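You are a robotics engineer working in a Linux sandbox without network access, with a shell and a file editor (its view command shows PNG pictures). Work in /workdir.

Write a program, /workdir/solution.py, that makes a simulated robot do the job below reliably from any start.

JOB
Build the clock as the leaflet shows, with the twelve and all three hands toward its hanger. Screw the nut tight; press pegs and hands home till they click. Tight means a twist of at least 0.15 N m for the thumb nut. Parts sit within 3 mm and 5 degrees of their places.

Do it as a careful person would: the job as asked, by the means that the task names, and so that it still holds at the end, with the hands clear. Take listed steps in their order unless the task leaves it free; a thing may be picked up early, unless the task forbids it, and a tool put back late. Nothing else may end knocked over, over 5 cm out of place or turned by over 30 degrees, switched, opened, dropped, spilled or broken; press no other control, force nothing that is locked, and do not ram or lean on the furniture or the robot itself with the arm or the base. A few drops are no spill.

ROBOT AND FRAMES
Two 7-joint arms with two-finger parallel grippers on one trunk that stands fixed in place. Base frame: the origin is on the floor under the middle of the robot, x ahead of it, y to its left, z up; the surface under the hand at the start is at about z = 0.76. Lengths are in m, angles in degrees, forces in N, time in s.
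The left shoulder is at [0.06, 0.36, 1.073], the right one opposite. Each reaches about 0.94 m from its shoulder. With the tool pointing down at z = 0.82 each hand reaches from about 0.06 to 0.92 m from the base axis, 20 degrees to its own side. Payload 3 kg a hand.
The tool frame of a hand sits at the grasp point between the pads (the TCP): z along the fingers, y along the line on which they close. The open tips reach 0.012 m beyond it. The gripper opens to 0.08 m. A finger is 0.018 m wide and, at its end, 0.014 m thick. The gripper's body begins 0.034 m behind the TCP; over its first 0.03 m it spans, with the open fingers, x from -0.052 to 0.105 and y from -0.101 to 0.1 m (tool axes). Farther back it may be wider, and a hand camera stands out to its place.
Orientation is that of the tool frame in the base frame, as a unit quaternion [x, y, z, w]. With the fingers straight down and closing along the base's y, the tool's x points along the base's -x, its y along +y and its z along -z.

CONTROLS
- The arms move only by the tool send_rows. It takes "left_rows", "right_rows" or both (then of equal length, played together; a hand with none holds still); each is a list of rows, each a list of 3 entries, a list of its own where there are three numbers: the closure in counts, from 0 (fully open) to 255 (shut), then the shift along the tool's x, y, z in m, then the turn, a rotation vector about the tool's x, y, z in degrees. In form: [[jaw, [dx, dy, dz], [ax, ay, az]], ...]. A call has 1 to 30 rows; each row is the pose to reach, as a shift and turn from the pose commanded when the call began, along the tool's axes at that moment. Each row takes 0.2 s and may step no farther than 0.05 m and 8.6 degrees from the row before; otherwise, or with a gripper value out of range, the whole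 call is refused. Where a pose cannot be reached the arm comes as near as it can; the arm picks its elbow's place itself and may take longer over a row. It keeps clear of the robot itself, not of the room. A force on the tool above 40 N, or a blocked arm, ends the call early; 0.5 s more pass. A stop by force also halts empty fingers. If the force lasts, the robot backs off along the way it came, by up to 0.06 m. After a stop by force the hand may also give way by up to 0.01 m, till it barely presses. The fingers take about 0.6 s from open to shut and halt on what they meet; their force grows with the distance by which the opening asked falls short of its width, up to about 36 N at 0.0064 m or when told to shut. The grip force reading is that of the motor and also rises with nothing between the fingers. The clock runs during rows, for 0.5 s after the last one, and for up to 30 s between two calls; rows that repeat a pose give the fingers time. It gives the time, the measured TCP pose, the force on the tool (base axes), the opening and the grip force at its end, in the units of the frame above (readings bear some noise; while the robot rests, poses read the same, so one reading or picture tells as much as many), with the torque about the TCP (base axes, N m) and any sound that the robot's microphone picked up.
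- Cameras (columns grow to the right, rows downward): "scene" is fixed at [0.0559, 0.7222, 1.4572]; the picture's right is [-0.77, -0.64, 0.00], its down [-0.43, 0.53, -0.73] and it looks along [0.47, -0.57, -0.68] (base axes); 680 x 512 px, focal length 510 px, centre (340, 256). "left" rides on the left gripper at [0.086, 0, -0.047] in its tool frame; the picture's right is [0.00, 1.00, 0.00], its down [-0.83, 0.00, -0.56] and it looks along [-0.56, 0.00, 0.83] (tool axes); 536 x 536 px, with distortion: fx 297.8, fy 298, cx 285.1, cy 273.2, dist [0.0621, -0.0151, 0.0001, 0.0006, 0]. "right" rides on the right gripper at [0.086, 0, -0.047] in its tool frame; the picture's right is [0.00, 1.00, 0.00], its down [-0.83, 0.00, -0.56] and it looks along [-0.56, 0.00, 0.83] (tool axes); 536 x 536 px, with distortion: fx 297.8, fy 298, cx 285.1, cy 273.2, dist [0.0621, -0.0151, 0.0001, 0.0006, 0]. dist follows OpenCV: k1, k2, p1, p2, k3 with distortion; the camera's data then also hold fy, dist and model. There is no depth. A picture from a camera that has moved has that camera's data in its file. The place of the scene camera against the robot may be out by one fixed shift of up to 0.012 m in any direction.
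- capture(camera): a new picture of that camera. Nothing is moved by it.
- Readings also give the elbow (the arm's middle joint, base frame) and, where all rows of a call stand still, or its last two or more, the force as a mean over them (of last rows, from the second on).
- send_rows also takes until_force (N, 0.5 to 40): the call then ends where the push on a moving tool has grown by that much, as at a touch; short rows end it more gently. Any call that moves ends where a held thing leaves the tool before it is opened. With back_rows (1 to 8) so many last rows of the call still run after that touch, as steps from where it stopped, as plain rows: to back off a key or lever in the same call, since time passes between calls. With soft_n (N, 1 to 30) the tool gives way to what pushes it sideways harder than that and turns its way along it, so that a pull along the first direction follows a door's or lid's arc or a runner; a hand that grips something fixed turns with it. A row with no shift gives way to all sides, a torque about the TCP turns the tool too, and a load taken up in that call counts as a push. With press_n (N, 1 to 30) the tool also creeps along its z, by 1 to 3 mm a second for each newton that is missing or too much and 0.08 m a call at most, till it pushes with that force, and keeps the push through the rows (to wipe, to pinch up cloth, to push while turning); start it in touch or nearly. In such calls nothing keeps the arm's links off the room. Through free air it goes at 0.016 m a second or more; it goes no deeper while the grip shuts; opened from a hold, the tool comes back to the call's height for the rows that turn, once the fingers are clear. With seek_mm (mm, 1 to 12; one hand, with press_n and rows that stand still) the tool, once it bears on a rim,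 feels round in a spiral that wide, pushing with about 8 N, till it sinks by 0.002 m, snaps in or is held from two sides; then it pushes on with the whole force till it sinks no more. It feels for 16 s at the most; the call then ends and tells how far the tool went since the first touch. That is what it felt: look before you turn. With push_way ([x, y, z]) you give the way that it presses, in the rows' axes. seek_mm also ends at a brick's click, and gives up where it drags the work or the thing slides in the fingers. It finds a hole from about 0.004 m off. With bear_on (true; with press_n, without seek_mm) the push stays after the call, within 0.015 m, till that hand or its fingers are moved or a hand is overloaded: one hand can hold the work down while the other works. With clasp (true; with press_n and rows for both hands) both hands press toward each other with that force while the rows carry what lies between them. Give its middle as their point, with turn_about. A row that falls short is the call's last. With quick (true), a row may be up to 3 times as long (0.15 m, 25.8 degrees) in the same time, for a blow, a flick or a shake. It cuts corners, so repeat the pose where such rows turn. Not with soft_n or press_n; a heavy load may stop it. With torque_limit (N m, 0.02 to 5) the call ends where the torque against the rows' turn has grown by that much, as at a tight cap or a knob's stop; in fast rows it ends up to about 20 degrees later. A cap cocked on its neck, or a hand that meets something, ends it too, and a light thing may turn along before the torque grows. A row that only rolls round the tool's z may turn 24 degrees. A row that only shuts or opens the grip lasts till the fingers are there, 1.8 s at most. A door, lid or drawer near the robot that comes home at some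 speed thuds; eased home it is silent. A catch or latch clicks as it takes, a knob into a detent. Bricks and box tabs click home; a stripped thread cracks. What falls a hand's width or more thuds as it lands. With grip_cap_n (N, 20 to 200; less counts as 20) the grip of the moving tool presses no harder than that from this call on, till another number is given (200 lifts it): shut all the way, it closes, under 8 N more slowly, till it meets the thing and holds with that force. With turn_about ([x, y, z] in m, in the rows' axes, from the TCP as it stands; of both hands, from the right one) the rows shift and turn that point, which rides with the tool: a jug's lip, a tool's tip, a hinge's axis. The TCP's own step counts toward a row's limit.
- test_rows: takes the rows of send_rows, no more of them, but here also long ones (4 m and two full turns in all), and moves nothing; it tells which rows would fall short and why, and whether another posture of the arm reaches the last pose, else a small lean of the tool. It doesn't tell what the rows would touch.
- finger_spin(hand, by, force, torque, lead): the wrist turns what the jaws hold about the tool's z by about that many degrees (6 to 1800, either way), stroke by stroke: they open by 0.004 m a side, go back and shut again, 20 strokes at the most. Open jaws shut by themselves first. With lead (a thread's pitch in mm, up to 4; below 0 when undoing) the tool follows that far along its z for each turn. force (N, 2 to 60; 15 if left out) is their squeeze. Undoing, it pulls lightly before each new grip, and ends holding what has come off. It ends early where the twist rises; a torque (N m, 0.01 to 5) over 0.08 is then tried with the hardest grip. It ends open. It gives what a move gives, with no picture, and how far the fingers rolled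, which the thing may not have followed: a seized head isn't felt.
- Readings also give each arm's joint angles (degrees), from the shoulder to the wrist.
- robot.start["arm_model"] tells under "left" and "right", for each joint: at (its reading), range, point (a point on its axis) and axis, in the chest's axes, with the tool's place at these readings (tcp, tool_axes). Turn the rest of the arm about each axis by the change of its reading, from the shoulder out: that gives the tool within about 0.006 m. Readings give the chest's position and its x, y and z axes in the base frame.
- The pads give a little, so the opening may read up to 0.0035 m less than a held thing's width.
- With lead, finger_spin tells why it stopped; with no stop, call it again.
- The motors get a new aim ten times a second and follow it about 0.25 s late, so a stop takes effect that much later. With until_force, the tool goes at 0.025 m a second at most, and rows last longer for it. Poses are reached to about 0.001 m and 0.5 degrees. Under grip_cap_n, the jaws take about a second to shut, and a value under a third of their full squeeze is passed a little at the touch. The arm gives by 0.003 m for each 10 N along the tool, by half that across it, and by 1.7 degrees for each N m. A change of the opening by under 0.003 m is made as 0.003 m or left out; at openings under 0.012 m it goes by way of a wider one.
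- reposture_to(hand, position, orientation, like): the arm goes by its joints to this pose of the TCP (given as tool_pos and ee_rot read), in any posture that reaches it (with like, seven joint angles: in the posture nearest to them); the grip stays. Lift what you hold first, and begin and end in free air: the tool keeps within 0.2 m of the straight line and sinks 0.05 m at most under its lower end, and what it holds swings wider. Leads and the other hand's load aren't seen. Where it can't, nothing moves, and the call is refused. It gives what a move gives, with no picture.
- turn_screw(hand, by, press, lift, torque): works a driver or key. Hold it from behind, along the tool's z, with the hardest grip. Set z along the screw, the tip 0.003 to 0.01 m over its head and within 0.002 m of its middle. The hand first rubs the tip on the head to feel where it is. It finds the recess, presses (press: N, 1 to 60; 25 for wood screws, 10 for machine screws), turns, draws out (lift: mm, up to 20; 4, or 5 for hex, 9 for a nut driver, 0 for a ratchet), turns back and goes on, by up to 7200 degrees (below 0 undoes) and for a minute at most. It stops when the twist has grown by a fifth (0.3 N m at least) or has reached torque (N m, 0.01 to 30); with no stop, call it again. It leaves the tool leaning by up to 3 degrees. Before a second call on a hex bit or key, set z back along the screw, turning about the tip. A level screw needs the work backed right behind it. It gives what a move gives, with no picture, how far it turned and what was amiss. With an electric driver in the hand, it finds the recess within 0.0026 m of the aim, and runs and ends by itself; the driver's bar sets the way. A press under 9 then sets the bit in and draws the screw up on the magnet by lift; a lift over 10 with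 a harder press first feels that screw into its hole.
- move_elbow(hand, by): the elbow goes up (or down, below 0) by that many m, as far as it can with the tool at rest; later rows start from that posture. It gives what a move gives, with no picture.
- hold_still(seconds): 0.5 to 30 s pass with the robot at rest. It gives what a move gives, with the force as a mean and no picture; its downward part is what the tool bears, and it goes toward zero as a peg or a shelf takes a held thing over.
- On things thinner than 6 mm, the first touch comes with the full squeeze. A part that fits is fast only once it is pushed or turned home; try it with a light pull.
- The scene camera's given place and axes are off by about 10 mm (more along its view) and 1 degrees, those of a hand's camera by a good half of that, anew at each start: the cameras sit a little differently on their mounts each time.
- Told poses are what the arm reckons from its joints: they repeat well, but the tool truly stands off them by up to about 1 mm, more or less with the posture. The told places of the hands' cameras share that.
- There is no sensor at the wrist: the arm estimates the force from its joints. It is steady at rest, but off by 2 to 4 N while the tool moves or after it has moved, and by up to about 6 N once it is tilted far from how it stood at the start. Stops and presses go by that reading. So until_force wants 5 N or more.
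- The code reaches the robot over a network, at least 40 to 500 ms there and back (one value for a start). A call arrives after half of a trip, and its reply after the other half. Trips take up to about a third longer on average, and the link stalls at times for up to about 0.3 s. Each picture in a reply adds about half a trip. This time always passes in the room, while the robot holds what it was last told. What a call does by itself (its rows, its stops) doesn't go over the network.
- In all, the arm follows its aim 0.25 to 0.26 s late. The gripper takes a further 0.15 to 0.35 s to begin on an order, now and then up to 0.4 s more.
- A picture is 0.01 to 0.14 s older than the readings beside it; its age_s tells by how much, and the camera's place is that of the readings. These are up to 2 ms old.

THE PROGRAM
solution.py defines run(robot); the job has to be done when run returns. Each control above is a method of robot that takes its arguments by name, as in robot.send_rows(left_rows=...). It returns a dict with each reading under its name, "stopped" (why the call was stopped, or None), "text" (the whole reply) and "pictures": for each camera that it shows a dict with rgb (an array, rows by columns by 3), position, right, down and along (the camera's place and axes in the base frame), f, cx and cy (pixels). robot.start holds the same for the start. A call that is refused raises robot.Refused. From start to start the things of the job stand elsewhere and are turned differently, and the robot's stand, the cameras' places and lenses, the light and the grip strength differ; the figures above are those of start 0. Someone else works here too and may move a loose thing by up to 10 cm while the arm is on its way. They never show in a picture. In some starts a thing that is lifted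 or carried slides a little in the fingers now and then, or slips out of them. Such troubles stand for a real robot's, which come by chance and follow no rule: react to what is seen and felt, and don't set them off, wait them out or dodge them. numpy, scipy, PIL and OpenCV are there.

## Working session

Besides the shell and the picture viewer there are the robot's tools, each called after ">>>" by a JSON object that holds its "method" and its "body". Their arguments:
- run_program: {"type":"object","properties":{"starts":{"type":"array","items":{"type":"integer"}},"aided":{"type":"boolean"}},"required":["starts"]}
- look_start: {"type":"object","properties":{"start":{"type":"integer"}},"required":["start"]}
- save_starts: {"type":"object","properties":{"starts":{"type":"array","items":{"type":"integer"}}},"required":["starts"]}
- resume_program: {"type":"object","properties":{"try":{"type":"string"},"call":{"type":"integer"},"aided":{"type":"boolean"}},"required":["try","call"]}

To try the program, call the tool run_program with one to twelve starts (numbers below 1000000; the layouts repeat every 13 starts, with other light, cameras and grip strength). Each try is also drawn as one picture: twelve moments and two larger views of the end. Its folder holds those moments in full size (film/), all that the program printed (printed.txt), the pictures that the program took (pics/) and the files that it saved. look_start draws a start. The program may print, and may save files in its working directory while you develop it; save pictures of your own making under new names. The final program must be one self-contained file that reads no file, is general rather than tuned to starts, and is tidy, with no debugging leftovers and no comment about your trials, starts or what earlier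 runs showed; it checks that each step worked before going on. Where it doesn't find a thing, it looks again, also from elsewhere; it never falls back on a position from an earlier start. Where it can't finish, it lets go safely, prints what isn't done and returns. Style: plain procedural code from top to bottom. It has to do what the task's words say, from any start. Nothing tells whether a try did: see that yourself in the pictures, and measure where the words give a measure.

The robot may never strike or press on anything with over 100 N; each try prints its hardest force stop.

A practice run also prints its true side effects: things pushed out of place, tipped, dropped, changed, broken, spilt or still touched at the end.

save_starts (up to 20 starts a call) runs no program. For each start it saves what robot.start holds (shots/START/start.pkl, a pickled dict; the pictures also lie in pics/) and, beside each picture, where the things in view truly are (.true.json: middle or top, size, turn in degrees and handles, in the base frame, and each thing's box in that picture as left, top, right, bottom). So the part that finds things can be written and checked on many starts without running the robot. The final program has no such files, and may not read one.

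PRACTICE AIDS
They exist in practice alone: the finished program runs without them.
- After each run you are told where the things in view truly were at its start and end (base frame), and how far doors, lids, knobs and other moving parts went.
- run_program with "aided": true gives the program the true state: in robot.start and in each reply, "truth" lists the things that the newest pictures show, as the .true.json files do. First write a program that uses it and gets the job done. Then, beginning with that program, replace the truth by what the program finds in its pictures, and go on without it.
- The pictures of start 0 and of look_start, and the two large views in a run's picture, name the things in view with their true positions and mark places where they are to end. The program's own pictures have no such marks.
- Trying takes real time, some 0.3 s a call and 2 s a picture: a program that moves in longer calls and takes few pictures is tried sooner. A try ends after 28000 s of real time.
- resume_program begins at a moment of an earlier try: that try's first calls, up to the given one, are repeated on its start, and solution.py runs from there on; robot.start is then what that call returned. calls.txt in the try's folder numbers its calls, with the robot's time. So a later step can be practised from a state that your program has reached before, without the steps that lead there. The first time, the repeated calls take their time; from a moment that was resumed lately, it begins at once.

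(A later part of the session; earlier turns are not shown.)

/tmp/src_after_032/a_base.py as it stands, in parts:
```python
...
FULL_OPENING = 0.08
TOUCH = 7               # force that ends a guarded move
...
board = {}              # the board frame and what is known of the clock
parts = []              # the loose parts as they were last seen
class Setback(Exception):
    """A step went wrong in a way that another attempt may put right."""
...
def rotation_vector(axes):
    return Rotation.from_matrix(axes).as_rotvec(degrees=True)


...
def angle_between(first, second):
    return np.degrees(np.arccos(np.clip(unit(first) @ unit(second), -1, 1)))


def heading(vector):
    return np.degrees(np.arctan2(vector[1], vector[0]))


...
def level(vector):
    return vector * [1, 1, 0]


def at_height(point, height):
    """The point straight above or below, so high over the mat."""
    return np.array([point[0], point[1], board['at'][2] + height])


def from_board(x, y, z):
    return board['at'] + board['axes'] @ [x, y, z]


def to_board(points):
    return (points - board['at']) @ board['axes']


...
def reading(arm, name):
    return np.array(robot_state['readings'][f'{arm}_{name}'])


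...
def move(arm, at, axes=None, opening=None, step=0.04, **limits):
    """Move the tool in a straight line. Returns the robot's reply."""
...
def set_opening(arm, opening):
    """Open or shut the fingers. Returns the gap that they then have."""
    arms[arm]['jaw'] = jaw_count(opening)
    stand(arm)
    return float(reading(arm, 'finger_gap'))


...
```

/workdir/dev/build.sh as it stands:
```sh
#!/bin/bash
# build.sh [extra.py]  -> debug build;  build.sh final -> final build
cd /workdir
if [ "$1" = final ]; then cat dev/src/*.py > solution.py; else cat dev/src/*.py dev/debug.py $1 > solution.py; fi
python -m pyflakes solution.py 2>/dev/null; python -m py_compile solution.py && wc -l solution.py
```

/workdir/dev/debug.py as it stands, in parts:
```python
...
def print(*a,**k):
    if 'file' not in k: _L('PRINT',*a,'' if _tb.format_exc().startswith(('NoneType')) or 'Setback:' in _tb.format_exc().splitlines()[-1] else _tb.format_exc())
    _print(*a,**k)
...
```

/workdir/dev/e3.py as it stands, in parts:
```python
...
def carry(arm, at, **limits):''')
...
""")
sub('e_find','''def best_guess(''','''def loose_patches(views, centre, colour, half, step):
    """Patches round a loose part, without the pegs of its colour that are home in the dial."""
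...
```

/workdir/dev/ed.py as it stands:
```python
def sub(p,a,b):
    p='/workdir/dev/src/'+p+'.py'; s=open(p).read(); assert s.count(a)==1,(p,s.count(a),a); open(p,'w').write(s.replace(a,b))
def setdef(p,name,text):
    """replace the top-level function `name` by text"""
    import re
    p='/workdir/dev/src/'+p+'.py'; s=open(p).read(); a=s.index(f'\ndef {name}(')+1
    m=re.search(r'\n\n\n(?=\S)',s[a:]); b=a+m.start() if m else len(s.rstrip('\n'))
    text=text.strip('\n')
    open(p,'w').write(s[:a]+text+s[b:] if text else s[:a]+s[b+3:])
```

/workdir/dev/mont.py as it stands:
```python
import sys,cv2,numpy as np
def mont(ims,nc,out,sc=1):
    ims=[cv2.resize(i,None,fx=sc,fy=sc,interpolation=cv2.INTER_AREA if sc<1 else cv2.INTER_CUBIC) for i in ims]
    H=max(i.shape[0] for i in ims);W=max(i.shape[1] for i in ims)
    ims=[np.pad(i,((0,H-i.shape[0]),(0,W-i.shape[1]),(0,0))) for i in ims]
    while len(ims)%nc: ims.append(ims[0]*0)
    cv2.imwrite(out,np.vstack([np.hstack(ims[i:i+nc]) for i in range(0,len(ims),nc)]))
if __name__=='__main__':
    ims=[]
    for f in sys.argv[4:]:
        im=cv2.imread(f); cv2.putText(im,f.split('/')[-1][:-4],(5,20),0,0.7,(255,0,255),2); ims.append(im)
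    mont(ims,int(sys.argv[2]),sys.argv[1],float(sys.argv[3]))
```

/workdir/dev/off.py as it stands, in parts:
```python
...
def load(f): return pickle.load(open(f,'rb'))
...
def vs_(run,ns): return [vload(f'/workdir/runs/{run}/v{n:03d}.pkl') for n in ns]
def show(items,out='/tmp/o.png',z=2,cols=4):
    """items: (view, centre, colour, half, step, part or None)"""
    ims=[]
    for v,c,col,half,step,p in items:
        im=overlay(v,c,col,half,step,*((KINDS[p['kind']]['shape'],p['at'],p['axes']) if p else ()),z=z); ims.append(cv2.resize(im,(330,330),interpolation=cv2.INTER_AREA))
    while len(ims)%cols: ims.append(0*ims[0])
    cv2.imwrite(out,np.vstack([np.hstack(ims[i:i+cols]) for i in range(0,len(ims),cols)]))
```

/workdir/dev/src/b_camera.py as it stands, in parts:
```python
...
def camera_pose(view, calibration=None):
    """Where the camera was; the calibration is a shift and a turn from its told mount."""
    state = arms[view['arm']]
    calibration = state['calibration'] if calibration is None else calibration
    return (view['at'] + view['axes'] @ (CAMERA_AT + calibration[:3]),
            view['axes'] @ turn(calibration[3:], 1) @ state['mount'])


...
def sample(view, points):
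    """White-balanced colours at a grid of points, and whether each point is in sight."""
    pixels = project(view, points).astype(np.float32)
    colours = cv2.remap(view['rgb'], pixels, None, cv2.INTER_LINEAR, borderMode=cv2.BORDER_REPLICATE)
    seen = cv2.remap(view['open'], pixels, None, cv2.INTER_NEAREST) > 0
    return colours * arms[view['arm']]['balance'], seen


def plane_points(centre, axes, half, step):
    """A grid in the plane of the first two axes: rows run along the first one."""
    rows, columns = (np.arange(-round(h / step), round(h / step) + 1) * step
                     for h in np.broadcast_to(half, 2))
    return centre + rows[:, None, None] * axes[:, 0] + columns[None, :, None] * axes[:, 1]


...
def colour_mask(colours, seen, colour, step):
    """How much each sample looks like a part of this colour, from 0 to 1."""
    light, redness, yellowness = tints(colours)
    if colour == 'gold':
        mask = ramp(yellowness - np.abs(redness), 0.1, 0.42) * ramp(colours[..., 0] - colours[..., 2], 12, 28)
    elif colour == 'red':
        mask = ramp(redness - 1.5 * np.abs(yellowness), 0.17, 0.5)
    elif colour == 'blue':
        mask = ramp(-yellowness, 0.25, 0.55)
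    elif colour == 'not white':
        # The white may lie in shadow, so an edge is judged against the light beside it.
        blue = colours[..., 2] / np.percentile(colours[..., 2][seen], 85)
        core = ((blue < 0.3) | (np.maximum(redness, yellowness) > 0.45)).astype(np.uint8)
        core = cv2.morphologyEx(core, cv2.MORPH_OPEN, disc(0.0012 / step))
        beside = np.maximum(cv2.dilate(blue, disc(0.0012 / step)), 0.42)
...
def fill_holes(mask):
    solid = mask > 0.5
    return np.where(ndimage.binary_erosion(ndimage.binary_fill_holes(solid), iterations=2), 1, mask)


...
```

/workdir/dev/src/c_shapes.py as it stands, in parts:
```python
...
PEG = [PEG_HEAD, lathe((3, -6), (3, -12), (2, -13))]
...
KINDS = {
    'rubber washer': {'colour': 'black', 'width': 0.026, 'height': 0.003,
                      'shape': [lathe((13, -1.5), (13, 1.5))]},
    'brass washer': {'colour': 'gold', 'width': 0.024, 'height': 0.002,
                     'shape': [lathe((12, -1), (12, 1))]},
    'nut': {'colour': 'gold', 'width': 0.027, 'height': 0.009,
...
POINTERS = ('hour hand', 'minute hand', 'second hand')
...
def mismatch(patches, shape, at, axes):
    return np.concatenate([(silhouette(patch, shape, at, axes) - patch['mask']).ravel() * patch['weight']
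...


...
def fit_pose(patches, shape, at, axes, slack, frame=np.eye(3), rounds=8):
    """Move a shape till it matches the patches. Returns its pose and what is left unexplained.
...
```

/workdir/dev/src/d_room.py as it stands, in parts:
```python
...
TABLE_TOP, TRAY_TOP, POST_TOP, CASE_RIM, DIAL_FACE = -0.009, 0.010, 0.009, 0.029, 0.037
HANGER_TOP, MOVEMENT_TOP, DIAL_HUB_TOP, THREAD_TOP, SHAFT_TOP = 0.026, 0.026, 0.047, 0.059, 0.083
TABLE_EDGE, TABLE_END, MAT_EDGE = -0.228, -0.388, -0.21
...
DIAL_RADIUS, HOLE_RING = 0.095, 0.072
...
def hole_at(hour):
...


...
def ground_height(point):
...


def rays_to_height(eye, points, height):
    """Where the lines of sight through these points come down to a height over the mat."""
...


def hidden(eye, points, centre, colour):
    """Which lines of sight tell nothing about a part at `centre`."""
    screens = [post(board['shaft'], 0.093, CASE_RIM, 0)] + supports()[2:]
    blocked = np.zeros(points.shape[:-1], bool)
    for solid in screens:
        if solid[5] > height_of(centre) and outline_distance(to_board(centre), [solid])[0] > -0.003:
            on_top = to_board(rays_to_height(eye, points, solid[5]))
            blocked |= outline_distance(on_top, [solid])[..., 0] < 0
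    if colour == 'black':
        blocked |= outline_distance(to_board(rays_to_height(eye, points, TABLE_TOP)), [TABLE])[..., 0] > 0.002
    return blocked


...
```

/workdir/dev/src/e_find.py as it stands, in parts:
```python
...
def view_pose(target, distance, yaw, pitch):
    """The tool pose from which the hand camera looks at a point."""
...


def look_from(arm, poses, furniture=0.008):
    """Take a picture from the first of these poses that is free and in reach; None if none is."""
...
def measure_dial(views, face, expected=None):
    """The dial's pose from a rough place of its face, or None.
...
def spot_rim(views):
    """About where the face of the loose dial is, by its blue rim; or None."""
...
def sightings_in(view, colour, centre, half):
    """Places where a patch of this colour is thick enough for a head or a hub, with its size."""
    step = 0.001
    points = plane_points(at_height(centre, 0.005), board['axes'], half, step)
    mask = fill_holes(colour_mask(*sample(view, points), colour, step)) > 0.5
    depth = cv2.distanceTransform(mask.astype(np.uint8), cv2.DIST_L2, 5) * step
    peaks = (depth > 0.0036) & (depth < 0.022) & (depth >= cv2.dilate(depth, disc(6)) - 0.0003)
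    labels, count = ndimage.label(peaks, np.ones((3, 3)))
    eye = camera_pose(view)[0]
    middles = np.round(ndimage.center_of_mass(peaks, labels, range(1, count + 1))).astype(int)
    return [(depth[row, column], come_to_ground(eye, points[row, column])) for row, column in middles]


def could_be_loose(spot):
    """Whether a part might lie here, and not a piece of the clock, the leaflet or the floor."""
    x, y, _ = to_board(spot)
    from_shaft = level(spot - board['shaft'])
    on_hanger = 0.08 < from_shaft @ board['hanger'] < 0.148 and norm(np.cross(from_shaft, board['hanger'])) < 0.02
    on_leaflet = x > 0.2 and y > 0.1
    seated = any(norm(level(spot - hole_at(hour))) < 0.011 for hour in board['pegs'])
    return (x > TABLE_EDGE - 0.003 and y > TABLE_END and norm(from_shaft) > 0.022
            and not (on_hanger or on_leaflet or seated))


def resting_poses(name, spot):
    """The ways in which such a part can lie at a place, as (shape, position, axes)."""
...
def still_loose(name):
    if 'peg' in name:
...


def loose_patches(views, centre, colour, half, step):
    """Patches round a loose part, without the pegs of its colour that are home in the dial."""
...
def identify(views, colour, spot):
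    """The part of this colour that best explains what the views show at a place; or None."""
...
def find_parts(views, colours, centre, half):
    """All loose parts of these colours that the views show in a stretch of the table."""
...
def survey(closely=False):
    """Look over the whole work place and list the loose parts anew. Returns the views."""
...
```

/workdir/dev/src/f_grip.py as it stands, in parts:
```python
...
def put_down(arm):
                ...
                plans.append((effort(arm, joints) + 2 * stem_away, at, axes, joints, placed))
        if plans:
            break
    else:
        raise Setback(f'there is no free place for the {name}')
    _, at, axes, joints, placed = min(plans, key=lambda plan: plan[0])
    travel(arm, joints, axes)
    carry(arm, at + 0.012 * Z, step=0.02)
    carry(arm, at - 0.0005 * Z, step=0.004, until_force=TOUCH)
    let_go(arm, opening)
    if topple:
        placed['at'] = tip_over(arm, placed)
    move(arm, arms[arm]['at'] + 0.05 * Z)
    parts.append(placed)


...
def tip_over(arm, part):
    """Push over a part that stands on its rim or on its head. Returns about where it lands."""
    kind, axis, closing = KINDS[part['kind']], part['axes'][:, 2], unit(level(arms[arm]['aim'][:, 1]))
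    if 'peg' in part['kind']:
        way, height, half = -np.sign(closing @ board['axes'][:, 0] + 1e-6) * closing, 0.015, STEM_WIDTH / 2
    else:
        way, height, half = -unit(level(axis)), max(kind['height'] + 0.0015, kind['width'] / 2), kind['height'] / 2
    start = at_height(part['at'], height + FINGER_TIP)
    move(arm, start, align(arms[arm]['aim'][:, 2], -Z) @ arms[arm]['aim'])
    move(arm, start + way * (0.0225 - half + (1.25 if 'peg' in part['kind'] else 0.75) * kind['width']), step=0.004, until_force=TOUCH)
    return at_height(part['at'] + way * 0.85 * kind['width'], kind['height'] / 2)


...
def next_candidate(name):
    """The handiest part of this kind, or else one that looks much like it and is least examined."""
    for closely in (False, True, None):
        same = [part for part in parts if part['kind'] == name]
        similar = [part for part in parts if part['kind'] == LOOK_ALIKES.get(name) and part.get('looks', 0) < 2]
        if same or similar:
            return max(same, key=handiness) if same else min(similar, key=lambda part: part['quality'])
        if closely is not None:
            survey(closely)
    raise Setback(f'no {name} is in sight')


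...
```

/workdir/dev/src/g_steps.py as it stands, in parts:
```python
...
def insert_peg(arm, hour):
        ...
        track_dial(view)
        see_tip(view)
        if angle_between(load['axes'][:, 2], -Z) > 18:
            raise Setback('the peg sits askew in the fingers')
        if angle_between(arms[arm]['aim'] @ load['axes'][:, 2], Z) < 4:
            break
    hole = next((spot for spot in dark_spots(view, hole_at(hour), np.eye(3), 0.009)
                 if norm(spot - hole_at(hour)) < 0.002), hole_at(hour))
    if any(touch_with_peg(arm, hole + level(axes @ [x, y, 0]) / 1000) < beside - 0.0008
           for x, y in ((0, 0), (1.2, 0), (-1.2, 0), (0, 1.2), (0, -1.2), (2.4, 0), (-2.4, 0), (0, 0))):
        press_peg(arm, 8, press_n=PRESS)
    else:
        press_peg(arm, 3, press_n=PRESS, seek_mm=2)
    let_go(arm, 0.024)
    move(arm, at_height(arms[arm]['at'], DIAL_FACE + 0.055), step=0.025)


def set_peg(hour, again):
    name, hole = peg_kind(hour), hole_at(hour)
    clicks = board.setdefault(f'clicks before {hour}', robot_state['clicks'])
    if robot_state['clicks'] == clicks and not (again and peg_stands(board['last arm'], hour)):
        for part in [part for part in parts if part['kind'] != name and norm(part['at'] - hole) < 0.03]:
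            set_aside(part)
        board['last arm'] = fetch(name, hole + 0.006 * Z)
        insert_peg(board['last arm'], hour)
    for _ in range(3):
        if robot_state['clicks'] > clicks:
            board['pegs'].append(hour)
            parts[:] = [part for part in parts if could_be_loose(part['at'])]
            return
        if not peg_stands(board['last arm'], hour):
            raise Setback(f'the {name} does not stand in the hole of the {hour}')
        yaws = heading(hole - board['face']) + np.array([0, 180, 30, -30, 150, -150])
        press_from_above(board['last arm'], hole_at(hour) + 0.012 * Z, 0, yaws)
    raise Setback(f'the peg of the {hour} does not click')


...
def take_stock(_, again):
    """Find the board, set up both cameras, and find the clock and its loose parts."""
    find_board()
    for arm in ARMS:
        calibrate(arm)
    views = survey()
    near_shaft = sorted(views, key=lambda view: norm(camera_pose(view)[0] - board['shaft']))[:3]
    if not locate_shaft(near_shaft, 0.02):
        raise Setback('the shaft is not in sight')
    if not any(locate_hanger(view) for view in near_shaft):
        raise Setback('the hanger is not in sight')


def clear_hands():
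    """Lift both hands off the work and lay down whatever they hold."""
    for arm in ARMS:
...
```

```bash
cd /workdir/dev; git -C /workdir status >/dev/null 2>&1 || true; cp -r src /tmp/src_before9; python - <<'E'
exec(open('ed.py').read())
# 1 hanger
sub('d_room','''def hidden(eye, points, centre, colour):''','''def on_hanger(eye, points):
    """Which lines of sight end on the brass hanger."""
    on_plate, on_dial = (level(rays_to_height(eye, points, top) - board['shaft']) for top in (HANGER_TOP, DIAL_FACE))
    along, aside = on_plate @ board['hanger'], on_plate @ np.cross(Z, board['hanger'])
    covered = ('face' in board) & (norm(on_dial, axis=-1) < DIAL_RADIUS - 0.001)
    return (np.abs(along - 0.11) < 0.022) & (np.abs(aside) < 0.015) & ~covered


def hidden(eye, points, centre, colour):''')
sub('d_room','''    if colour == 'black':
        blocked |=''','''    if colour == 'gold':
        blocked |= on_hanger(eye, points)
    if colour == 'black':
        blocked |=''')
sub('e_find','''    mask = fill_holes(colour_mask(*sample(view, points), colour, step)) > 0.5
    depth''','''    eye = camera_pose(view)[0]
    mask = fill_holes(colour_mask(*sample(view, points), colour, step)) > 0.5
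    if colour == 'gold':
        mask &= ~on_hanger(eye, points)
    depth''')
sub('e_find','''    labels, count = ndimage.label(peaks, np.ones((3, 3)))
    eye = camera_pose(view)[0]
''','''    labels, count = ndimage.label(peaks, np.ones((3, 3)))
''')
setdef('e_find','could_be_loose','''
def could_be_loose(spot):
    """Whether a part might lie here, and not a piece of the clock, the leaflet or the floor."""
    x, y, _ = to_board(spot)
    on_table = x > TABLE_EDGE - 0.003 and y > TABLE_END
    on_leaflet = x > 0.2 and y > 0.1
    on_shaft = norm(level(spot - board['shaft'])) < 0.022
    seated = any(norm(level(spot - hole_at(hour))) < 0.011 for hour in board['pegs'])
    return on_table and not (on_leaflet or on_shaft or seated)
''')
setdef('e_find','survey','''
def look_over(closely=False):
    """Pictures of the whole work place."""
    if closely:
        stations = [(x, y, 0.24) for y in np.arange(-0.3, 0.7, 0.16) for x in (-0.14, 0.1)]
    else:
        stations = [(-0.04, y, 0.33) for y in (-0.2, -0.02, 0.17, 0.33, 0.52)]
    views = []
    for x, y, distance in stations:
        arm = 'right' if y < 0.2 else 'left'
        if reading(arm, 'finger_gap') < FULL_OPENING - 0.005:
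            set_opening(arm, FULL_OPENING)
        views.append(look_from(arm, [view_pose(from_board(x + (30 - pitch) * 0.002, y, 0), distance, yaw, pitch)
                                     for yaw in (0, -40, 40) for pitch in (30, 20, 10, 0)]))
    return [view for view in views if view]


def list_parts(views):
    """List the loose parts anew."""
    inspected = [part for part in parts if part.get('looks')]
    parts.clear()
    face = None if 'dial' in board['fitted'] else spot_rim(views)
    if face is not None:
        pose = measure_dial(views, face)
        at, axes = pose or (face + 0.005 * Z, np.eye(3))
        parts.append({'kind': 'dial', 'at': at, 'axes': axes, 'twelve known': bool(pose)})
    for part in find_parts(views, ('gold', 'red', 'black'), from_board(0.03, 0.17, 0), (0.28, 0.64)):
        # What was seen from close by is trusted more, as long as the part has kept its place.
        parts.append(next((old for old in inspected if norm(old['at'] - part['at']) < 0.005), part))
''')
sub('f_grip','survey(closely)','list_parts(look_over(closely))')
sub('g_steps','''    views = survey()
''','''    views = look_over()
''')
sub('g_steps','''        raise Setback('the hanger is not in sight')


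def clear''','''        raise Setback('the hanger is not in sight')
    list_parts(views)


def clear''')
sub('g_steps','                survey()','                list_parts(look_over())')
# 2 put_down
sub('f_grip','''    carry(arm, at - 0.0005 * Z, step=0.004, until_force=TOUCH)
''','''    # A touch would jolt the mat and could set other pegs rolling.
    carry(arm, at + 0.0015 * Z, step=0.004, until_force=TOUCH)
''')
sub('f_grip','''    move(arm, start + way * (0.0225 - half + (1.25 if 'peg' in part['kind'] else 0.75) * kind['width']), step=0.004, until_force=TOUCH)
''','''    sweep = 0.0225 - half + (1.25 if 'peg' in part['kind'] else 0.75) * kind['width']
    move(arm, start + way * sweep, step=0.004, until_force=TOUCH)
''')
# 3 prior
setdef('e_find','best_guess','''
def handicap(shape, at, axes):
    """A factor on the mismatch of a resting pose: a loose peg nearly always lies on its side."""
    return 1.8 if shape is PEG and abs(axes[2, 2]) > 0.1 else 1


def best_guess(views, colour, spot, uneven):
    """The kind and the resting pose that explain the views best, with that pose roughly fitted."""
    guesses = []
    for name, kind in KINDS.items():
        if kind['colour'] != colour or not still_loose(name):
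            continue
        half = 0.094 if name in POINTERS else 0.028
        patches = loose_patches(views, spot, colour, half, 0.001)
        blank = sum(np.sum((patch['mask'] * patch['weight']) ** 2) for patch in patches)
        tried = []
        for pose in sorted(resting_poses(name, spot),
                           key=lambda pose: np.sum(mismatch(patches, *pose) ** 2) * np.sqrt(handicap(*pose))):
            if len(tried) < 6 and all(norm(rotation_vector(pose[2] @ other.T)) > 25 for other in tried):
                tried.append(pose[2])
                slack = [0.01, 0.01, 0.004 if uneven else 0.001, 1, 1, 30]
                at, axes, left = fit_pose(patches, *pose, slack, rounds=5)
                guesses.append((blank - left * handicap(*pose), name, pose, at, axes))
    return max(guesses, key=lambda guess: guess[0])[1:] if guesses else None
''')
# 4
sub('g_steps',"hole + level(axes @ [x, y, 0]) / 1000)","hole + level(axes @ [x + 0.3, y, 0]) / 1000)")
E
grep -n survey debug.py; cat debug.py | head -120; python - <<'E'
import pickle,numpy as np
res=pickle.load(open('/tmp/t27.pkl','rb'))
for x in res:
    if not 80<x[3]<100: print(x[:4],{k:round(v/x[4][90],2) for k,v in x[4].items()},round(x[4][90],1))
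E
```

```text
48:_wrap('survey',lambda r,*a:''.join('\n      '+_err(p['kind'],p['at'],p['axes'],[t for v in r for t in v['truth'] or []])+f" q{p.get('quality',0):.2f}" for p in parts))


# ================= development hooks (not part of the final program)
import pickle as _pk, time as _tm, traceback as _tb
_log=open('log.txt','w',buffering=1); _D={'n':0,'calls':0,'t0':_tm.time(),'truth':None}
np.set_printoptions(suppress=True,precision=4,linewidth=200)
def _L(*a): print(f"[{_D['calls']} {robot_state['readings']['time']:.0f}s {_tm.time()-_D['t0']:.0f}w]",*a,file=_log)
def _mm(v): return str((np.asarray(v)*1000).round(1).tolist())
_call=call
def call(control,**k):
    _D['calls']+=1
    r=_call(control,**k)
    if control=='capture': _D['truth']=r.get('truth'); _D['rgb']=r['pictures'][k['camera']]['rgb']
    else:
        x=[l[:200] for l in r['text'].split('\n') if not any(l.startswith(p) for p in ('left','right','chest','time','stops so'))]
        h=k.get('hand') or ('left' if 'left_rows' in k else 'right')
        if x or 'press_n' in k: _L('   ',control,h,{a:b for a,b in k.items() if a in ('press_n','seek_mm','until_force')},r[h+'_tool_pos'],'F',r[h+'_force'],'gap',r[h+'_finger_gap'],x)
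    return r
_look=look
def look(arm):
    v=_look(arm); _D['n']+=1; v['n']=_D['n']; v['truth']=_D['truth']
    d={k:x for k,x in v.items() if k not in ('rgb','open')}
    d.update(png=cv2.imencode('.png',_D['rgb'][...,::-1])[1],arms=arms,board=board,parts=parts,call=_D['calls'],joints={h:reading(h,'joint angles') for h in ARMS})
    _pk.dump(d,open(f"v{_D['n']:03d}.pkl",'wb')); return v
def _centre(name,at,axes):
    if 'peg' in name: return at-0.0035*axes[:,2]
    if name in POINTERS: return at+axes[:,0]*{'hour hand':.0213,'minute hand':.0363,'second hand':.0388}[name]
    return at-0.004*Z if name=='dial' else at
def _err(name,at,axes,truth=None):
    c=_centre(name,at,axes); key={'gold peg':'gold hour','red peg':'red hour'}.get(name,name)
    T=[t for t in (truth or _D['truth'] or []) if key in t['name'] and 'centre' in t]
    s=f"{name} b{_mm(to_board(at))} up{axes[2,2]:.2f} hd{heading(axes[:,0] if name in POINTERS or name=='dial' else -axes[:,2]):.1f}"
    if T:
        t=min(T,key=lambda t:norm(c-t['centre'])); s+=f" err{_mm(c-t['centre'])} true yaw{wrap(t.get('yaw',0)+90):.0f} tilt{t.get('tilt')}"
    return s
def _wrap(name,after=None,before=None):
    f=globals()[name]
    def g(*a,**k):
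        if before: before(*a,**k)
        t=_tm.process_time(); r=f(*a,**k)
        if after: _L(name,f'v{_D["n"]} {_tm.process_time()-t:.1f}c',after(r,*a,**k))
        return r
    globals()[name]=g
def _held(arm):
    l=arms[arm]['load']; return f"{arm} hold{_mm(l['at'])} ax{l['axes'][:,2].round(2)} "+_err(l['kind'],arms[arm]['at']+arms[arm]['axes']@l['at'],arms[arm]['axes']@l['axes'])
def _ypr(R): y,p,r=Rotation.from_matrix(R@np.diag([-1.,1,-1])).as_euler('ZYX',degrees=True); return [round(y),round(p),round(-r)]
_wrap('calibrate',lambda r,h:f"{h} {_mm(arms[h]['calibration'][:3])} {arms[h]['calibration'][3:].round(2)} off{_mm(arms[h]['offset'])} board{board['at']} {heading(board['axes'][:,0]):.2f}")
_wrap('survey',lambda r,*a:''.join('\n      '+_err(p['kind'],p['at'],p['axes'],[t for v in r for t in v['truth'] or []])+f" q{p.get('quality',0):.2f}" for p in parts))
_wrap('look_again',lambda r,p,v:_err(p['kind'],p['at'],p['axes'])+f" q{p.get('quality',0):.2f} n{len(v)}")
_wrap('plan_grip',lambda r,*a:r and f"{r['arm']} {r['use']} c{r['cost']:.1f} {_ypr(r['axes'])} b{_mm(to_board(r['at']))} w{r['width']} o{r['opening']:.3f}")
_wrap('pick_up',lambda r,*a,**k:f"{a[1]['arm']} {a[1]['use']} gap {reading(a[1]['arm'],'finger_gap')}")
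_wrap('look_again_at_dial',lambda r,p,v:_err(p['kind'],p['at'],p['axes']))
_wrap('see_load',lambda r,v:_held(v['arm']),lambda v:_L('  prior',_held(v['arm'])))
_wrap('see_held_dial',lambda r,v:_held(v['arm']),lambda v:_L('  prior',_held(v['arm'])))
_wrap('locate_shaft',lambda r,*a:f"{r} {board['shaft']}")
_wrap('locate_hanger',lambda r,*a:f"{r} {heading(board['hanger']):.2f}")
_wrap('track_dial',lambda r,*a:f"{board['face']} {board['twelve']:.2f}")
_wrap('seen_on_shaft',lambda r,n,v:r and _err(n,*r))
_wrap('peg_stands',lambda r,a,h:f"{h} {r}")
for _n in ('put_down','hand_over','press_from_above','turn_to_hanger','tip_over','step_aside'): _wrap(_n,lambda r,*a:f"{a[0]} {r}")
_wrap('attempt',lambda r,s,x:f"==== {s.__name__} {x} {r}")
_print=print
def print(*a,**k):
    if 'file' not in k: _L('PRINT',*a,'' if _tb.format_exc().startswith(('NoneType')) or 'Setback:' in _tb.format_exc().splitlines()[-1] else _tb.format_exc())
    _print(*a,**k)
_run=run
def run(robot):
    try: _run(robot)
    except Exception: _print(_tb.format_exc()[-1200:]); _L(_tb.format_exc())
_wrap('measure_clock',lambda r,a:_err('dial',*r)+f" hanger{heading(board['hanger']):.1f} shaft{board['shaft']}")
def _hole_err(arm):
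    T=_D['truth'] or []; l=arms[arm]['load']; c=arms[arm]['at']+arms[arm]['axes']@l['at']
    P=[t for t in T if 'hour peg' in t['name'] and 'centre' in t]; D=[t for t in T if 'dial' in t['name'] and 'centre' in t]
    if not P or not D: return ''
    p=min(P,key=lambda t:norm(c-t['centre'])); h=min((np.array(D[0]['centre'])+turn(Z,D[0]['yaw']+90)@x for x in DIAL_HOLES),key=lambda h:norm(level(h-c)))
    tip=arms[arm]['at']+arms[arm]['axes']@tip_of_peg(arm); mine=min((hole_at(k) for k in range(12)),key=lambda h:norm(level(h-c)))
    return f" true peg-hole{_mm(arms[arm]['axes'].T@level(p['centre']-h))} mine tip-hole{_mm(arms[arm]['axes'].T@(tip-mine))}"
_wrap('see_tip',lambda r,v:_held(v['arm'])+_hole_err(v['arm']))
_wrap('touch_with_peg',lambda r,a,s:f"{r:.4f} miss{_mm(arms[a]['axes'].T@(arms[a]['at']+arms[a]['axes']@tip_of_peg(a)-s))}")
_wrap('shove',lambda r,p:p['kind'])
_wrap('plan_shove',lambda r,p:r and f"{r[0]} {_ypr(r[1])} {_mm(to_board(r[2]))} {_mm(to_board(r[3]))}")
('037_start127', 20, 'far', 180) {90: 1.0, 134: 0.91, 180: 0.4, 0: 0.63} 5.3
('037_start135', 84, 'n1', 180) {90: 1.0, 134: 0.87, 180: 0.35, 0: 0.42} 15.1
('037_start135', 85, 'n2', 180) {90: 1.0, 134: 1.04, 180: 0.41, 0: 0.84} 21.2
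('037_start136', 202, 'n1', 135) {90: 1.0, 134: 0.48, 180: 2.59, 0: 2.21} 8.1
('037_start136', 203, 'n2', 135) {90: 1.0, 134: 0.31, 180: 1.26, 0: 1.34} 26.2
('037_start136', 204, 'n2', 135) {90: 1.0, 134: 0.36, 180: 1.52, 0: 1.51} 34.9
('037_start136', 212, 'n1', 118) {90: 1.0, 134: 0.46, 180: 1.5, 0: 1.08} 3.5
('037_start136', 213, 'n2', 118) {90: 1.0, 134: 0.57, 180: 1.91, 0: 1.75} 6.2
('037_start136', 214, 'n2', 118) {90: 1.0, 134: 0.59, 180: 1.63, 0: 1.47} 9.3
('032_start123', 75, 'n1', 109) {90: 1.0, 134: 2.32, 180: 4.4, 0: 4.25} 3.6
('032_start123', 76, 'n2', 109) {90: 1.0, 134: 1.37, 180: 1.88, 0: 2.06} 12.2
('032_start123', 136, 'n1', 15) {90: 1.0, 134: 1.19, 180: inf, 0: 0.4} 22.1
('032_start123', 137, 'n2', 15) {90: 1.0, 134: 1.28, 180: inf, 0: 0.75} 36.5
('032_start123', 166, 'n1', 55) {90: 1.0, 134: 0.22, 180: 0.95, 0: 0.89} 13.1
('032_start123', 167, 'n2', 55) {90: 1.0, 134: 0.34, 180: 1.12, 0: 1.04} 29.0
('032_start123', 168, 'n2', 55) {90: 1.0, 134: 0.32, 180: 1.08, 0: 1.02} 46.3
('032_start123', 236, 'n1', 15) {90: 1.0, 134: 0.96, 180: inf, 0: 0.34} 16.9
('032_start123', 237, 'n2', 15) {90: 1.0, 134: 1.13, 180: inf, 0: 0.92} 44.1
('032_start123', 238, 'n2', 15) {90: 1.0, 134: 0.85, 180: inf, 0: 0.76} 67.4
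('032_start124', 20, 'far', 180) {90: 1.0, 134: 0.71, 180: 0.5, 0: 0.71} 4.7
('032_start124', 144, 'n1', 180) {90: 1.0, 134: 1.01, 180: 0.1, 0: 0.14} 9.7
('032_start124', 145, 'n2', 180) {90: 1.0, 134: 1.25, 180: 0.54, 0: 0.57} 22.4
```

```bash
cd /workdir/dev; python - <<'E'
import pickle,numpy as np
res=pickle.load(open('/tmp/t27.pkl','rb'))
for tag in ('far','n1','n2'):
    for cl in (134,180,0):
        r=np.array([x[4][cl]/x[4][90] for x in res if x[2]==tag and 80<x[3]<100 and np.isfinite(x[4][cl])]); print(tag,cl,len(r),np.sort(r)[:12].round(2))
E
sed -i "s/^_wrap('survey',lambda r,\*a:/_wrap('list_parts',lambda _r,r:/" debug.py; ./build.sh
```

```text
far 134 90 [0.29 0.48 0.5  0.5  0.51 0.53 0.54 0.55 0.57 0.6  0.63 0.64]
far 180 90 [0.33 0.36 0.63 0.65 0.66 0.67 0.67 0.68 0.72 0.73 0.73 0.74]
far 0 90 [0.49 0.7  0.82 0.86 0.87 0.92 0.93 0.95 0.96 0.97 0.97 0.98]
n1 134 143 [0.46 0.46 0.5  0.52 0.53 0.53 0.56 0.57 0.58 0.59 0.59 0.59]
n1 180 143 [0.55 0.56 0.56 0.57 0.57 0.57 0.58 0.58 0.59 0.59 0.59 0.62]
n1 0 143 [0.54 0.55 0.55 0.56 0.57 0.57 0.57 0.57 0.58 0.58 0.59 0.59]
n2 134 185 [0.58 0.61 0.63 0.63 0.64 0.64 0.66 0.66 0.66 0.66 0.68 0.68]
n2 180 185 [0.6  0.61 0.63 0.64 0.65 0.66 0.67 0.67 0.68 0.69 0.7  0.7 ]
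n2 0 185 [0.6  0.63 0.64 0.66 0.68 0.69 0.74 0.75 0.75 0.76 0.77 0.77]
2408 solution.py
```

```bash
cd /workdir/dev; nproc; for r in 037_start125 037_start126 037_start129 037_start130 037_start135 037_start136 032_start124 032_start123; do (timeout 550 python t11.py $r > /tmp/t11_$r.txt 2>&1 &) ; done; sleep 200; tail -n 14 /tmp/t11_037*.txt /tmp/t11_032_start12[34].txt | cut -c1-170
```

```text
2
==> /tmp/t11_037_start125.txt <==
037_start125 97 4 red peg tilt 0 true 0 [-0.  -0.1  0.5] q0.93 | was -0.00  err[0.0, -0.5, 2.3] t
037_start125 99 6 red peg tilt 90 true 0 [-0.9  3.7 -2. ] q0.90 | was -0.00  err[-0.9, 3.9, -2.0] 
037_start125 101 8 red peg tilt 90 true 0 [-0.9  3.6 -2. ] q0.90 | was 0.00  err[-0.9, 3.8, -2.0] 
037_start125 103 10 red peg tilt 90 true 0 [-0.9  3.5 -2. ] q0.90 | was -0.00  err[-0.9, 3.7, -2.0] 
037_start125 105 12 red peg tilt 90 true 0 [-0.9  3.5 -2. ] q0.90 | was 0.00  err[-0.9, 3.7, -2.0] 
037_start125 118 1 red peg tilt 134 true 0 [0.5 0.3 0.4] q0.91 | was -0.69  err[0.4, 0.3, 0.4] tr
037_start125 119 2 red peg tilt 90 true 0 [ 1.1  4.7 -2. ] q0.77 | was -0.69  err[0.1, 0.0, 0.4] tr
037_start125 121 2 red peg tilt 90 true 90 [-1.3 -0.6  4.8] q0.91 | was -0.00  err[-1.3, -0.6, 5.0] 
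037_start125 145 2 gold peg tilt 90 true 90 [-1.  0. -0.] q0.95 | was -1.00  err[1.0, 1.2, 2.5] tr
037_start125 147 4 gold peg tilt 90 true 90 [ 2.8  2.  -0. ] q0.87 | was -0.00  err[2.7, 1.9, -0.0] t
037_start125 150 7 gold peg tilt 90 true 90 [ 2.9  1.9 -0. ] q0.92 | was -0.00  err[2.8, 1.9, -0.0] t
037_start125 153 10 gold peg tilt 90 true 90 [ 3.2  2.1 -0. ] q0.92 | was -0.00  err[3.2, 2.1, -0.0] t
037_start125 194 1 hour hand tilt 171 true 0 [-29.4 -99.4 -38. ] q0.90 | was 1.00  q0.91
73 [(1, array([-0.41, -0.26, -0.03]), array([0.4 , 0.48, 0.19])), (2, array([-0.49, -0.25, -0.03]), array([0.49, 1.59, 1.22]))]

==> /tmp/t11_037_start126.txt <==
037_start126 54 2 red peg tilt 90 true 90 [0.1 0.1 0. ] q0.93 | was -1.00  err[-1.2, -1.8, 2.5] 
037_start126 76 1 red peg tilt 134 true 0 [ 0.2 -0.4  0.4] q0.89 | was -0.69  err[-0.2, -0.4, 0.4] 
037_start126 78 3 red peg tilt 0 true 0 [-0.5 -0.5  0.5] q0.92 | was -0.94  err[-0.4, -0.9, 6.5] 
037_start126 79 4 red peg tilt 0 true 0 [-0.5 -0.5  0.5] q0.92 | was -1.00  err[-0.6, -0.4, 6.1] 
037_start126 80 5 red peg tilt 0 true 0 [-0.4 -0.7  0.5] q0.93 | was -1.00  err[-0.4, -0.7, 6.0] 
037_start126 132 1 gold peg tilt 90 true 90 [-0.4 -1.   0. ] q0.95 | was -0.49  err[-0.4, -1.0, -2.9]
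037_start126 153 1 hour hand tilt 171 true 0 [-28.5 -98.3 -38. ] q0.90 | was 1.00  q0.90
46 [(1, array([-0.32, -0.03,  0.01]), array([0.48, 0.53, 0.15])), (2, array([-0.42, -0.09,  0.01]), array([0.41, 0.48, 0.16]))]

==> /tmp/t11_037_start129.txt <==
037_start129 46 2 red peg tilt 90 true 90 [-0.7  4.3 -0. ] q0.77 | was -0.69  err[-1.2, 2.6, 2.4] t
037_start129 49 5 red peg tilt 90 true 90 [-0.2 -0.1 -0. ] q0.92 | was -1.00  err[-0.5, 2.7, 2.5] t
037_start129 52 8 red peg tilt 90 true 90 [-0.7  4.3 -0. ] q0.84 | was -0.00  err[-0.7, 4.2, -0.0] 
037_start129 123 1 gold peg tilt 83 true 90 [ 1.  -0.7 -3.7] q0.93 | was -0.00  err[0.6, -0.0, -0.0] 
037_start129 129 1 hour hand tilt 171 true 0 [-31.2 -98.9 -38. ] q0.90 | was 1.00  q0.90
38 [(1, array([ 0.02, -0.09, -0.02]), array([0.46, 0.29, 1.09])), (2, array([-0.18, -0.09, -0.02]), array([0.36, 1.1 , 0.22]))]

==> /tmp/t11_037_start130.txt <==
037_start130 71 1 red peg tilt 90 true 90 [ 1.5  2.1 -0. ] q0.95 | was -0.69  err[-0.5, -1.0, 2.4] 
037_start130 100 2 gold peg tilt 90 true 90 [ 0.4  0.  -0. ] q0.92 | was -1.00  err[2.4, 0.8, 2.5] tr
037_start130 102 4 gold peg tilt 90 true 90 [ 4.7  1.7 -0. ] q0.87 | was 0.00  err[4.5, 1.7, -0.0] t
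037_start130 103 5 gold peg tilt 90 true 90 [ 0.5  0.2 -0. ] q0.92 | was -1.00  err[2.4, 1.0, 2.5] tr
037_start130 118 1 gold peg tilt 134 true 90 [ 3.3 -0.5  2.4] q0.85 | was -0.69  err[3.5, -0.5, 2.4] t
037_start130 119 2 gold peg tilt 90 true 90 [ 3.4 -0.7 -0. ] q0.81 | was -0.00  err[3.3, -0.6, -0.0] 
40 [(1, array([ 0.03,  0.17, -0.02]), array([0.92, 0.62, 0.62])), (2, array([ 0.06,  0.1 , -0.02]), array([0.93, 0.38, 0.2 ]))]

==> /tmp/t11_037_start135.txt <==
037_start135 41 1 nut tilt 90 true 0 [-0.1 -3.9  3.5] q0.62 | was 0.00  err[-2.5, 141.4, 18.5
037_start135 74 1 red peg tilt 90 true 90 [ 0.5  0.3 -0. ] q0.94 | was -0.95  err[-0.9, -1.2, 2.9] 
037_start135 91 2 red peg tilt 90 true 90 [-0.6 -0.5 -0. ] q0.95 | was -0.69  err[2.8, -1.3, 2.4] t
037_start135 106 1 gold peg tilt 84 true 90 [ 0.5 -2.  -2.8] q0.94 | was 0.00  err[0.3, -1.5, -0.0] 
037_start135 120 1 gold peg tilt 84 true 90 [ 0.8  0.8 -3.3] q0.94 | was 0.00  err[0.6, 0.3, -0.0] t
037_start135 150 2 gold peg tilt 90 true 90 [-0.4 -0.5 -0. ] q0.92 | was -1.00  err[1.9, -0.3, 2.5] t
037_start135 152 4 gold peg tilt 90 true 90 [-0.4 -0.5 -0. ] q0.93 | was -1.00  err[1.9, -0.2, 2.5] t
037_start135 154 6 gold peg tilt 90 true 90 [ 3.2 -0.1 -0. ] q0.92 | was -0.00  err[3.3, -0.0, -0.0] 
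037_start135 155 7 gold peg tilt 90 true 90 [ 3.3 -0.  -0. ] q0.92 | was -0.00  err[2.9, -0.0, -0.0] 
037_start135 156 8 gold peg tilt 90 true 90 [ 3.8  0.  -0. ] q0.92 | was 0.00  err[3.7, 0.0, -0.0] t
037_start135 165 3 gold peg tilt 90 true 90 [-0.1 -1.2 -0. ] q0.91 | was -1.00  err[2.2, -0.9, 2.5] t
037_start135 167 5 gold peg tilt 90 true 90 [-0.2 -1.2 -0. ] q0.92 | was -1.00  err[2.0, -0.9, 2.5] t
037_start135 169 7 gold peg tilt 90 true 90 [ 4.  -0.5 -0. ] q0.92 | was 0.00  err[3.7, -0.5, -0.0] 
59 [(1, array([ 0.09, -0.71, -0.04]), array([0.55, 0.7 , 1.  ])), (2, array([ 0.15, -0.71, -0.04]), array([0.46, 0.51, 0.34]))]

==> /tmp/t11_037_start136.txt <==
037_start136 104 5 red peg tilt 0 true 0 [-0.1 -0.2  0.5] q0.93 | was -0.99  err[-0.3, -0.0, 5.7] 
037_start136 148 2 red peg tilt 0 true 0 [-0.4  0.1  0.5] q0.93 | was -1.00  err[-0.3, 0.2, 4.9] t
037_start136 168 2 red peg tilt 0 true 0 [ 0.4 -0.5  0.5] q0.93 | was -1.00  err[2.8, 0.3, 0.5] tr
037_start136 175 1 red peg tilt 134 true 0 [-0.4 -0.9  0.4] q0.89 | was -0.69  err[-0.5, -1.0, 0.4] 
037_start136 176 2 red peg tilt 0 true 0 [-0.2 -0.6  0.5] q0.95 | was -1.00  err[0.2, -0.8, 4.5] t
037_start136 178 4 red peg tilt 0 true 0 [-0.1 -0.6  0.5] q0.94 | was -1.00  err[0.2, -0.7, 4.6] t
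037_start136 212 1 red peg tilt 90 true 118 [ 0.2 -0.1 -2. ] q0.93 | was -0.69  err[-0.2, -0.9, 0.4] 
037_start136 213 2 red peg tilt 134 true 118 [-0.4 -1.2  0.4] q0.96 | was -0.69  err[-0.4, -1.1, 0.4] 
037_start136 214 3 red peg tilt 90 true 118 [-0.3 -0.7  2.4] q0.90 | was -0.69  err[-0.5, -0.1, 0.4] 
037_start136 221 1 red peg tilt 0 true 0 [-0.4 -0.2  0.5] q0.95 | was -1.00  err[-0.9, 0.0, 0.5] t
037_start136 222 2 red peg tilt 0 true 0 [-0.3 -0.2  0.5] q0.95 | was -1.00  err[-0.4, -0.2, 5.0] 
037_start136 268 2 gold peg tilt 90 true 90 [ 0.  -0.8 -0. ] q0.93 | was -1.00  err[-2.2, -2.0, 2.5] 
037_start136 270 4 gold peg tilt 90 true 90 [ 0.1 -0.8 -0. ] q0.93 | was -1.00  err[-2.3, -1.9, 2.5] 
83 [(1, array([-0.04, -0.29, -0.02]), array([0.53, 0.64, 0.48])), (2, array([-0.16, -0.37, -0.02]), array([0.4 , 0.45, 0.28]))]

==> /tmp/t11_032_start123.txt <==
032_start123 214 8 gold peg tilt 90 true 90 [ 0.7 -2.9 -0. ] q0.86 | was -0.69  err[5.1, -3.2, 2.4] t
032_start123 215 9 gold peg tilt 90 true 90 [ 0.9 -2.5 -0. ] q0.81 | was -0.69  err[5.2, -3.0, 2.4] t
032_start123 223 2 gold peg tilt 90 true 90 [ 0.9 -0.3 -0. ] q0.86 | was -0.69  err[-0.4, 0.0, 2.4] t
032_start123 236 1 gold peg tilt 12 true 15 [ 3.1 -2.7 -7. ] q0.92 | was 0.97  err[3.0, -2.9, -7.2] 
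032_start123 237 2 gold peg tilt 0 true 15 [ 4.2 -4.8 -4.5] q0.80 | was -0.69  err[2.1, -0.4, 2.4] t
032_start123 238 3 gold peg tilt 17 true 15 [ 2.4 -1.6 -0. ] q0.84 | was -0.95  err[2.2, -0.6, 3.3] t
032_start123 239 4 gold peg tilt 0 true 15 [ 4.2 -4.7 -4.5] q0.79 | was -0.94  err[2.2, -0.5, 3.3] t
032_start123 240 5 gold peg tilt 90 true 15 [ 4.4 -2.5 -0. ] q0.72 | was 0.97  err[2.3, -0.6, 0.1] t
032_start123 241 1 gold peg tilt 85 true 90 [ 0.4 -0.8 -2.7] q0.94 | was 0.10  err[0.5, -0.9, -3.0] 
032_start123 242 2 gold peg tilt 90 true 90 [-0.1 -0.4 -0. ] q0.91 | was -1.00  err[1.9, -1.8, 2.5] t
032_start123 244 4 gold peg tilt 90 true 90 [-0.1 -0.4 -0. ] q0.92 | was -1.00  err[1.8, -1.8, 2.5] t
032_start123 246 6 gold peg tilt 90 true 90 [ 3.2 -2.6 -0. ] q0.90 | was -0.00  err[2.9, -2.5, -0.0] 
032_start123 262 2 gold peg tilt 90 true 90 [ 0.3 -0.8 -0. ] q0.84 | was -0.69  err[4.3, -2.6, 2.4] t
113 [(1, array([ 0.22, -0.62, -0.02]), array([0.66, 0.73, 1.67])), (2, array([ 0.18, -0.43, -0.02]), array([0.84, 1.15, 1.15]))]

==> /tmp/t11_032_start124.txt <==
032_start124 149 1 hour hand tilt 0 true 1 [-31.1 -98.6 -35.5] q0.91 | was -0.99  q0.90
30 [(1, array([ 0.13,  0.09, -0.03]), array([0.41, 0.44, 0.53])), (2, array([ 0.05,  0.18, -0.03]), array([0.44, 0.43, 0.21]))]
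```

```bash
cd /workdir/dev; cat > t28.py <<'E'
exec(open('off.py').read())
import re
def centre(name,at,axes): return at-0.0035*axes[:,2]
items=[]
for a in sys.argv[1:]:
    run,n=a.split(':'); run=glob.glob(f'/workdir/runs/*{run}')[0].split('/')[-1] if '_' not in run else run
    for l in open(f'/workdir/runs/{run}/log.txt'):
        m=re.search(r'look_again v(%s) \S+ (.*?) b(\[.*?\]) up(\S+) hd(\S+)(.*) n(\d+)$'%n,l)
        if m: break
    n,k=int(m[1]),int(m[7]); vs=vs_(run,range(n-k+1,n+1)); spot=from_board(*np.array(eval(m[3]))/1000); spot=at_height(spot,ground_height(spot)+0.005)
    col=KINDS[m[2]]['colour']; p=identify(vs,col,spot); c=centre(p['kind'],p['at'],p['axes'])
    t=min([t for t in vs[-1]['truth'] if 'centre' in t],key=lambda t:norm(c-t['centre']))
    print(run,n,k,to_board(p['at']).round(4),'tilt%.0f hd%.0f'%(angle_between(p['axes'][:,2],Z),heading(-p['axes'][:,2])),((c-t['centre'])*1000).round(1),t.get('tilt'),t.get('yaw'),'q%.2f'%p['quality'])
    use=sorted([v for v in vs if sample(v, plane_points(spot, np.eye(3), 0.006, 0.003))[1].mean() > 0.7], key=lambda view: norm(camera_pose(view)[0] - spot))[:3]
    print('   views',[v['n'] for v in use])
    for v in use[:2]: items.append((v,p['at'],col,0.022,0.0003,p))
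show(items,cols=4)
E
python t28.py 037_start125:99 037_start125:147 037_start129:46 037_start130:102 037_start135:154 037_start135:169
```

```text
037_start125 99 6 [-0.1112 -0.0035  0.007 ] tilt90 hd-78 [-0.9  3.7 -2. ] 0 46.0 q0.90
   views [99, 97, 95]
037_start125 147 4 [-0.1277 -0.1013  0.007 ] tilt90 hd28 [ 2.8  2.  -0. ] 90 118.0 q0.87
   views [145, 147, 144]
037_start129 46 2 [0.1051 0.1205 0.007 ] tilt90 hd99 [-0.7  4.3 -0. ] 90 12.0 q0.77
   views [46, 45]
037_start130 102 4 [-0.0909 -0.0985  0.007 ] tilt90 hd20 [ 4.7  1.7 -0. ] 90 111.0 q0.87
   views [100, 102, 99]
037_start135 154 6 [ 0.0649 -0.1138  0.007 ] tilt90 hd7 [ 3.2 -0.1 -0. ] 90 97.0 q0.92
   views [150, 154, 152]
037_start135 169 7 [ 0.0617 -0.1143  0.007 ] tilt90 hd7 [ 4.  -0.5 -0. ] 90 97.0 q0.92
   views [167, 165, 169]
```

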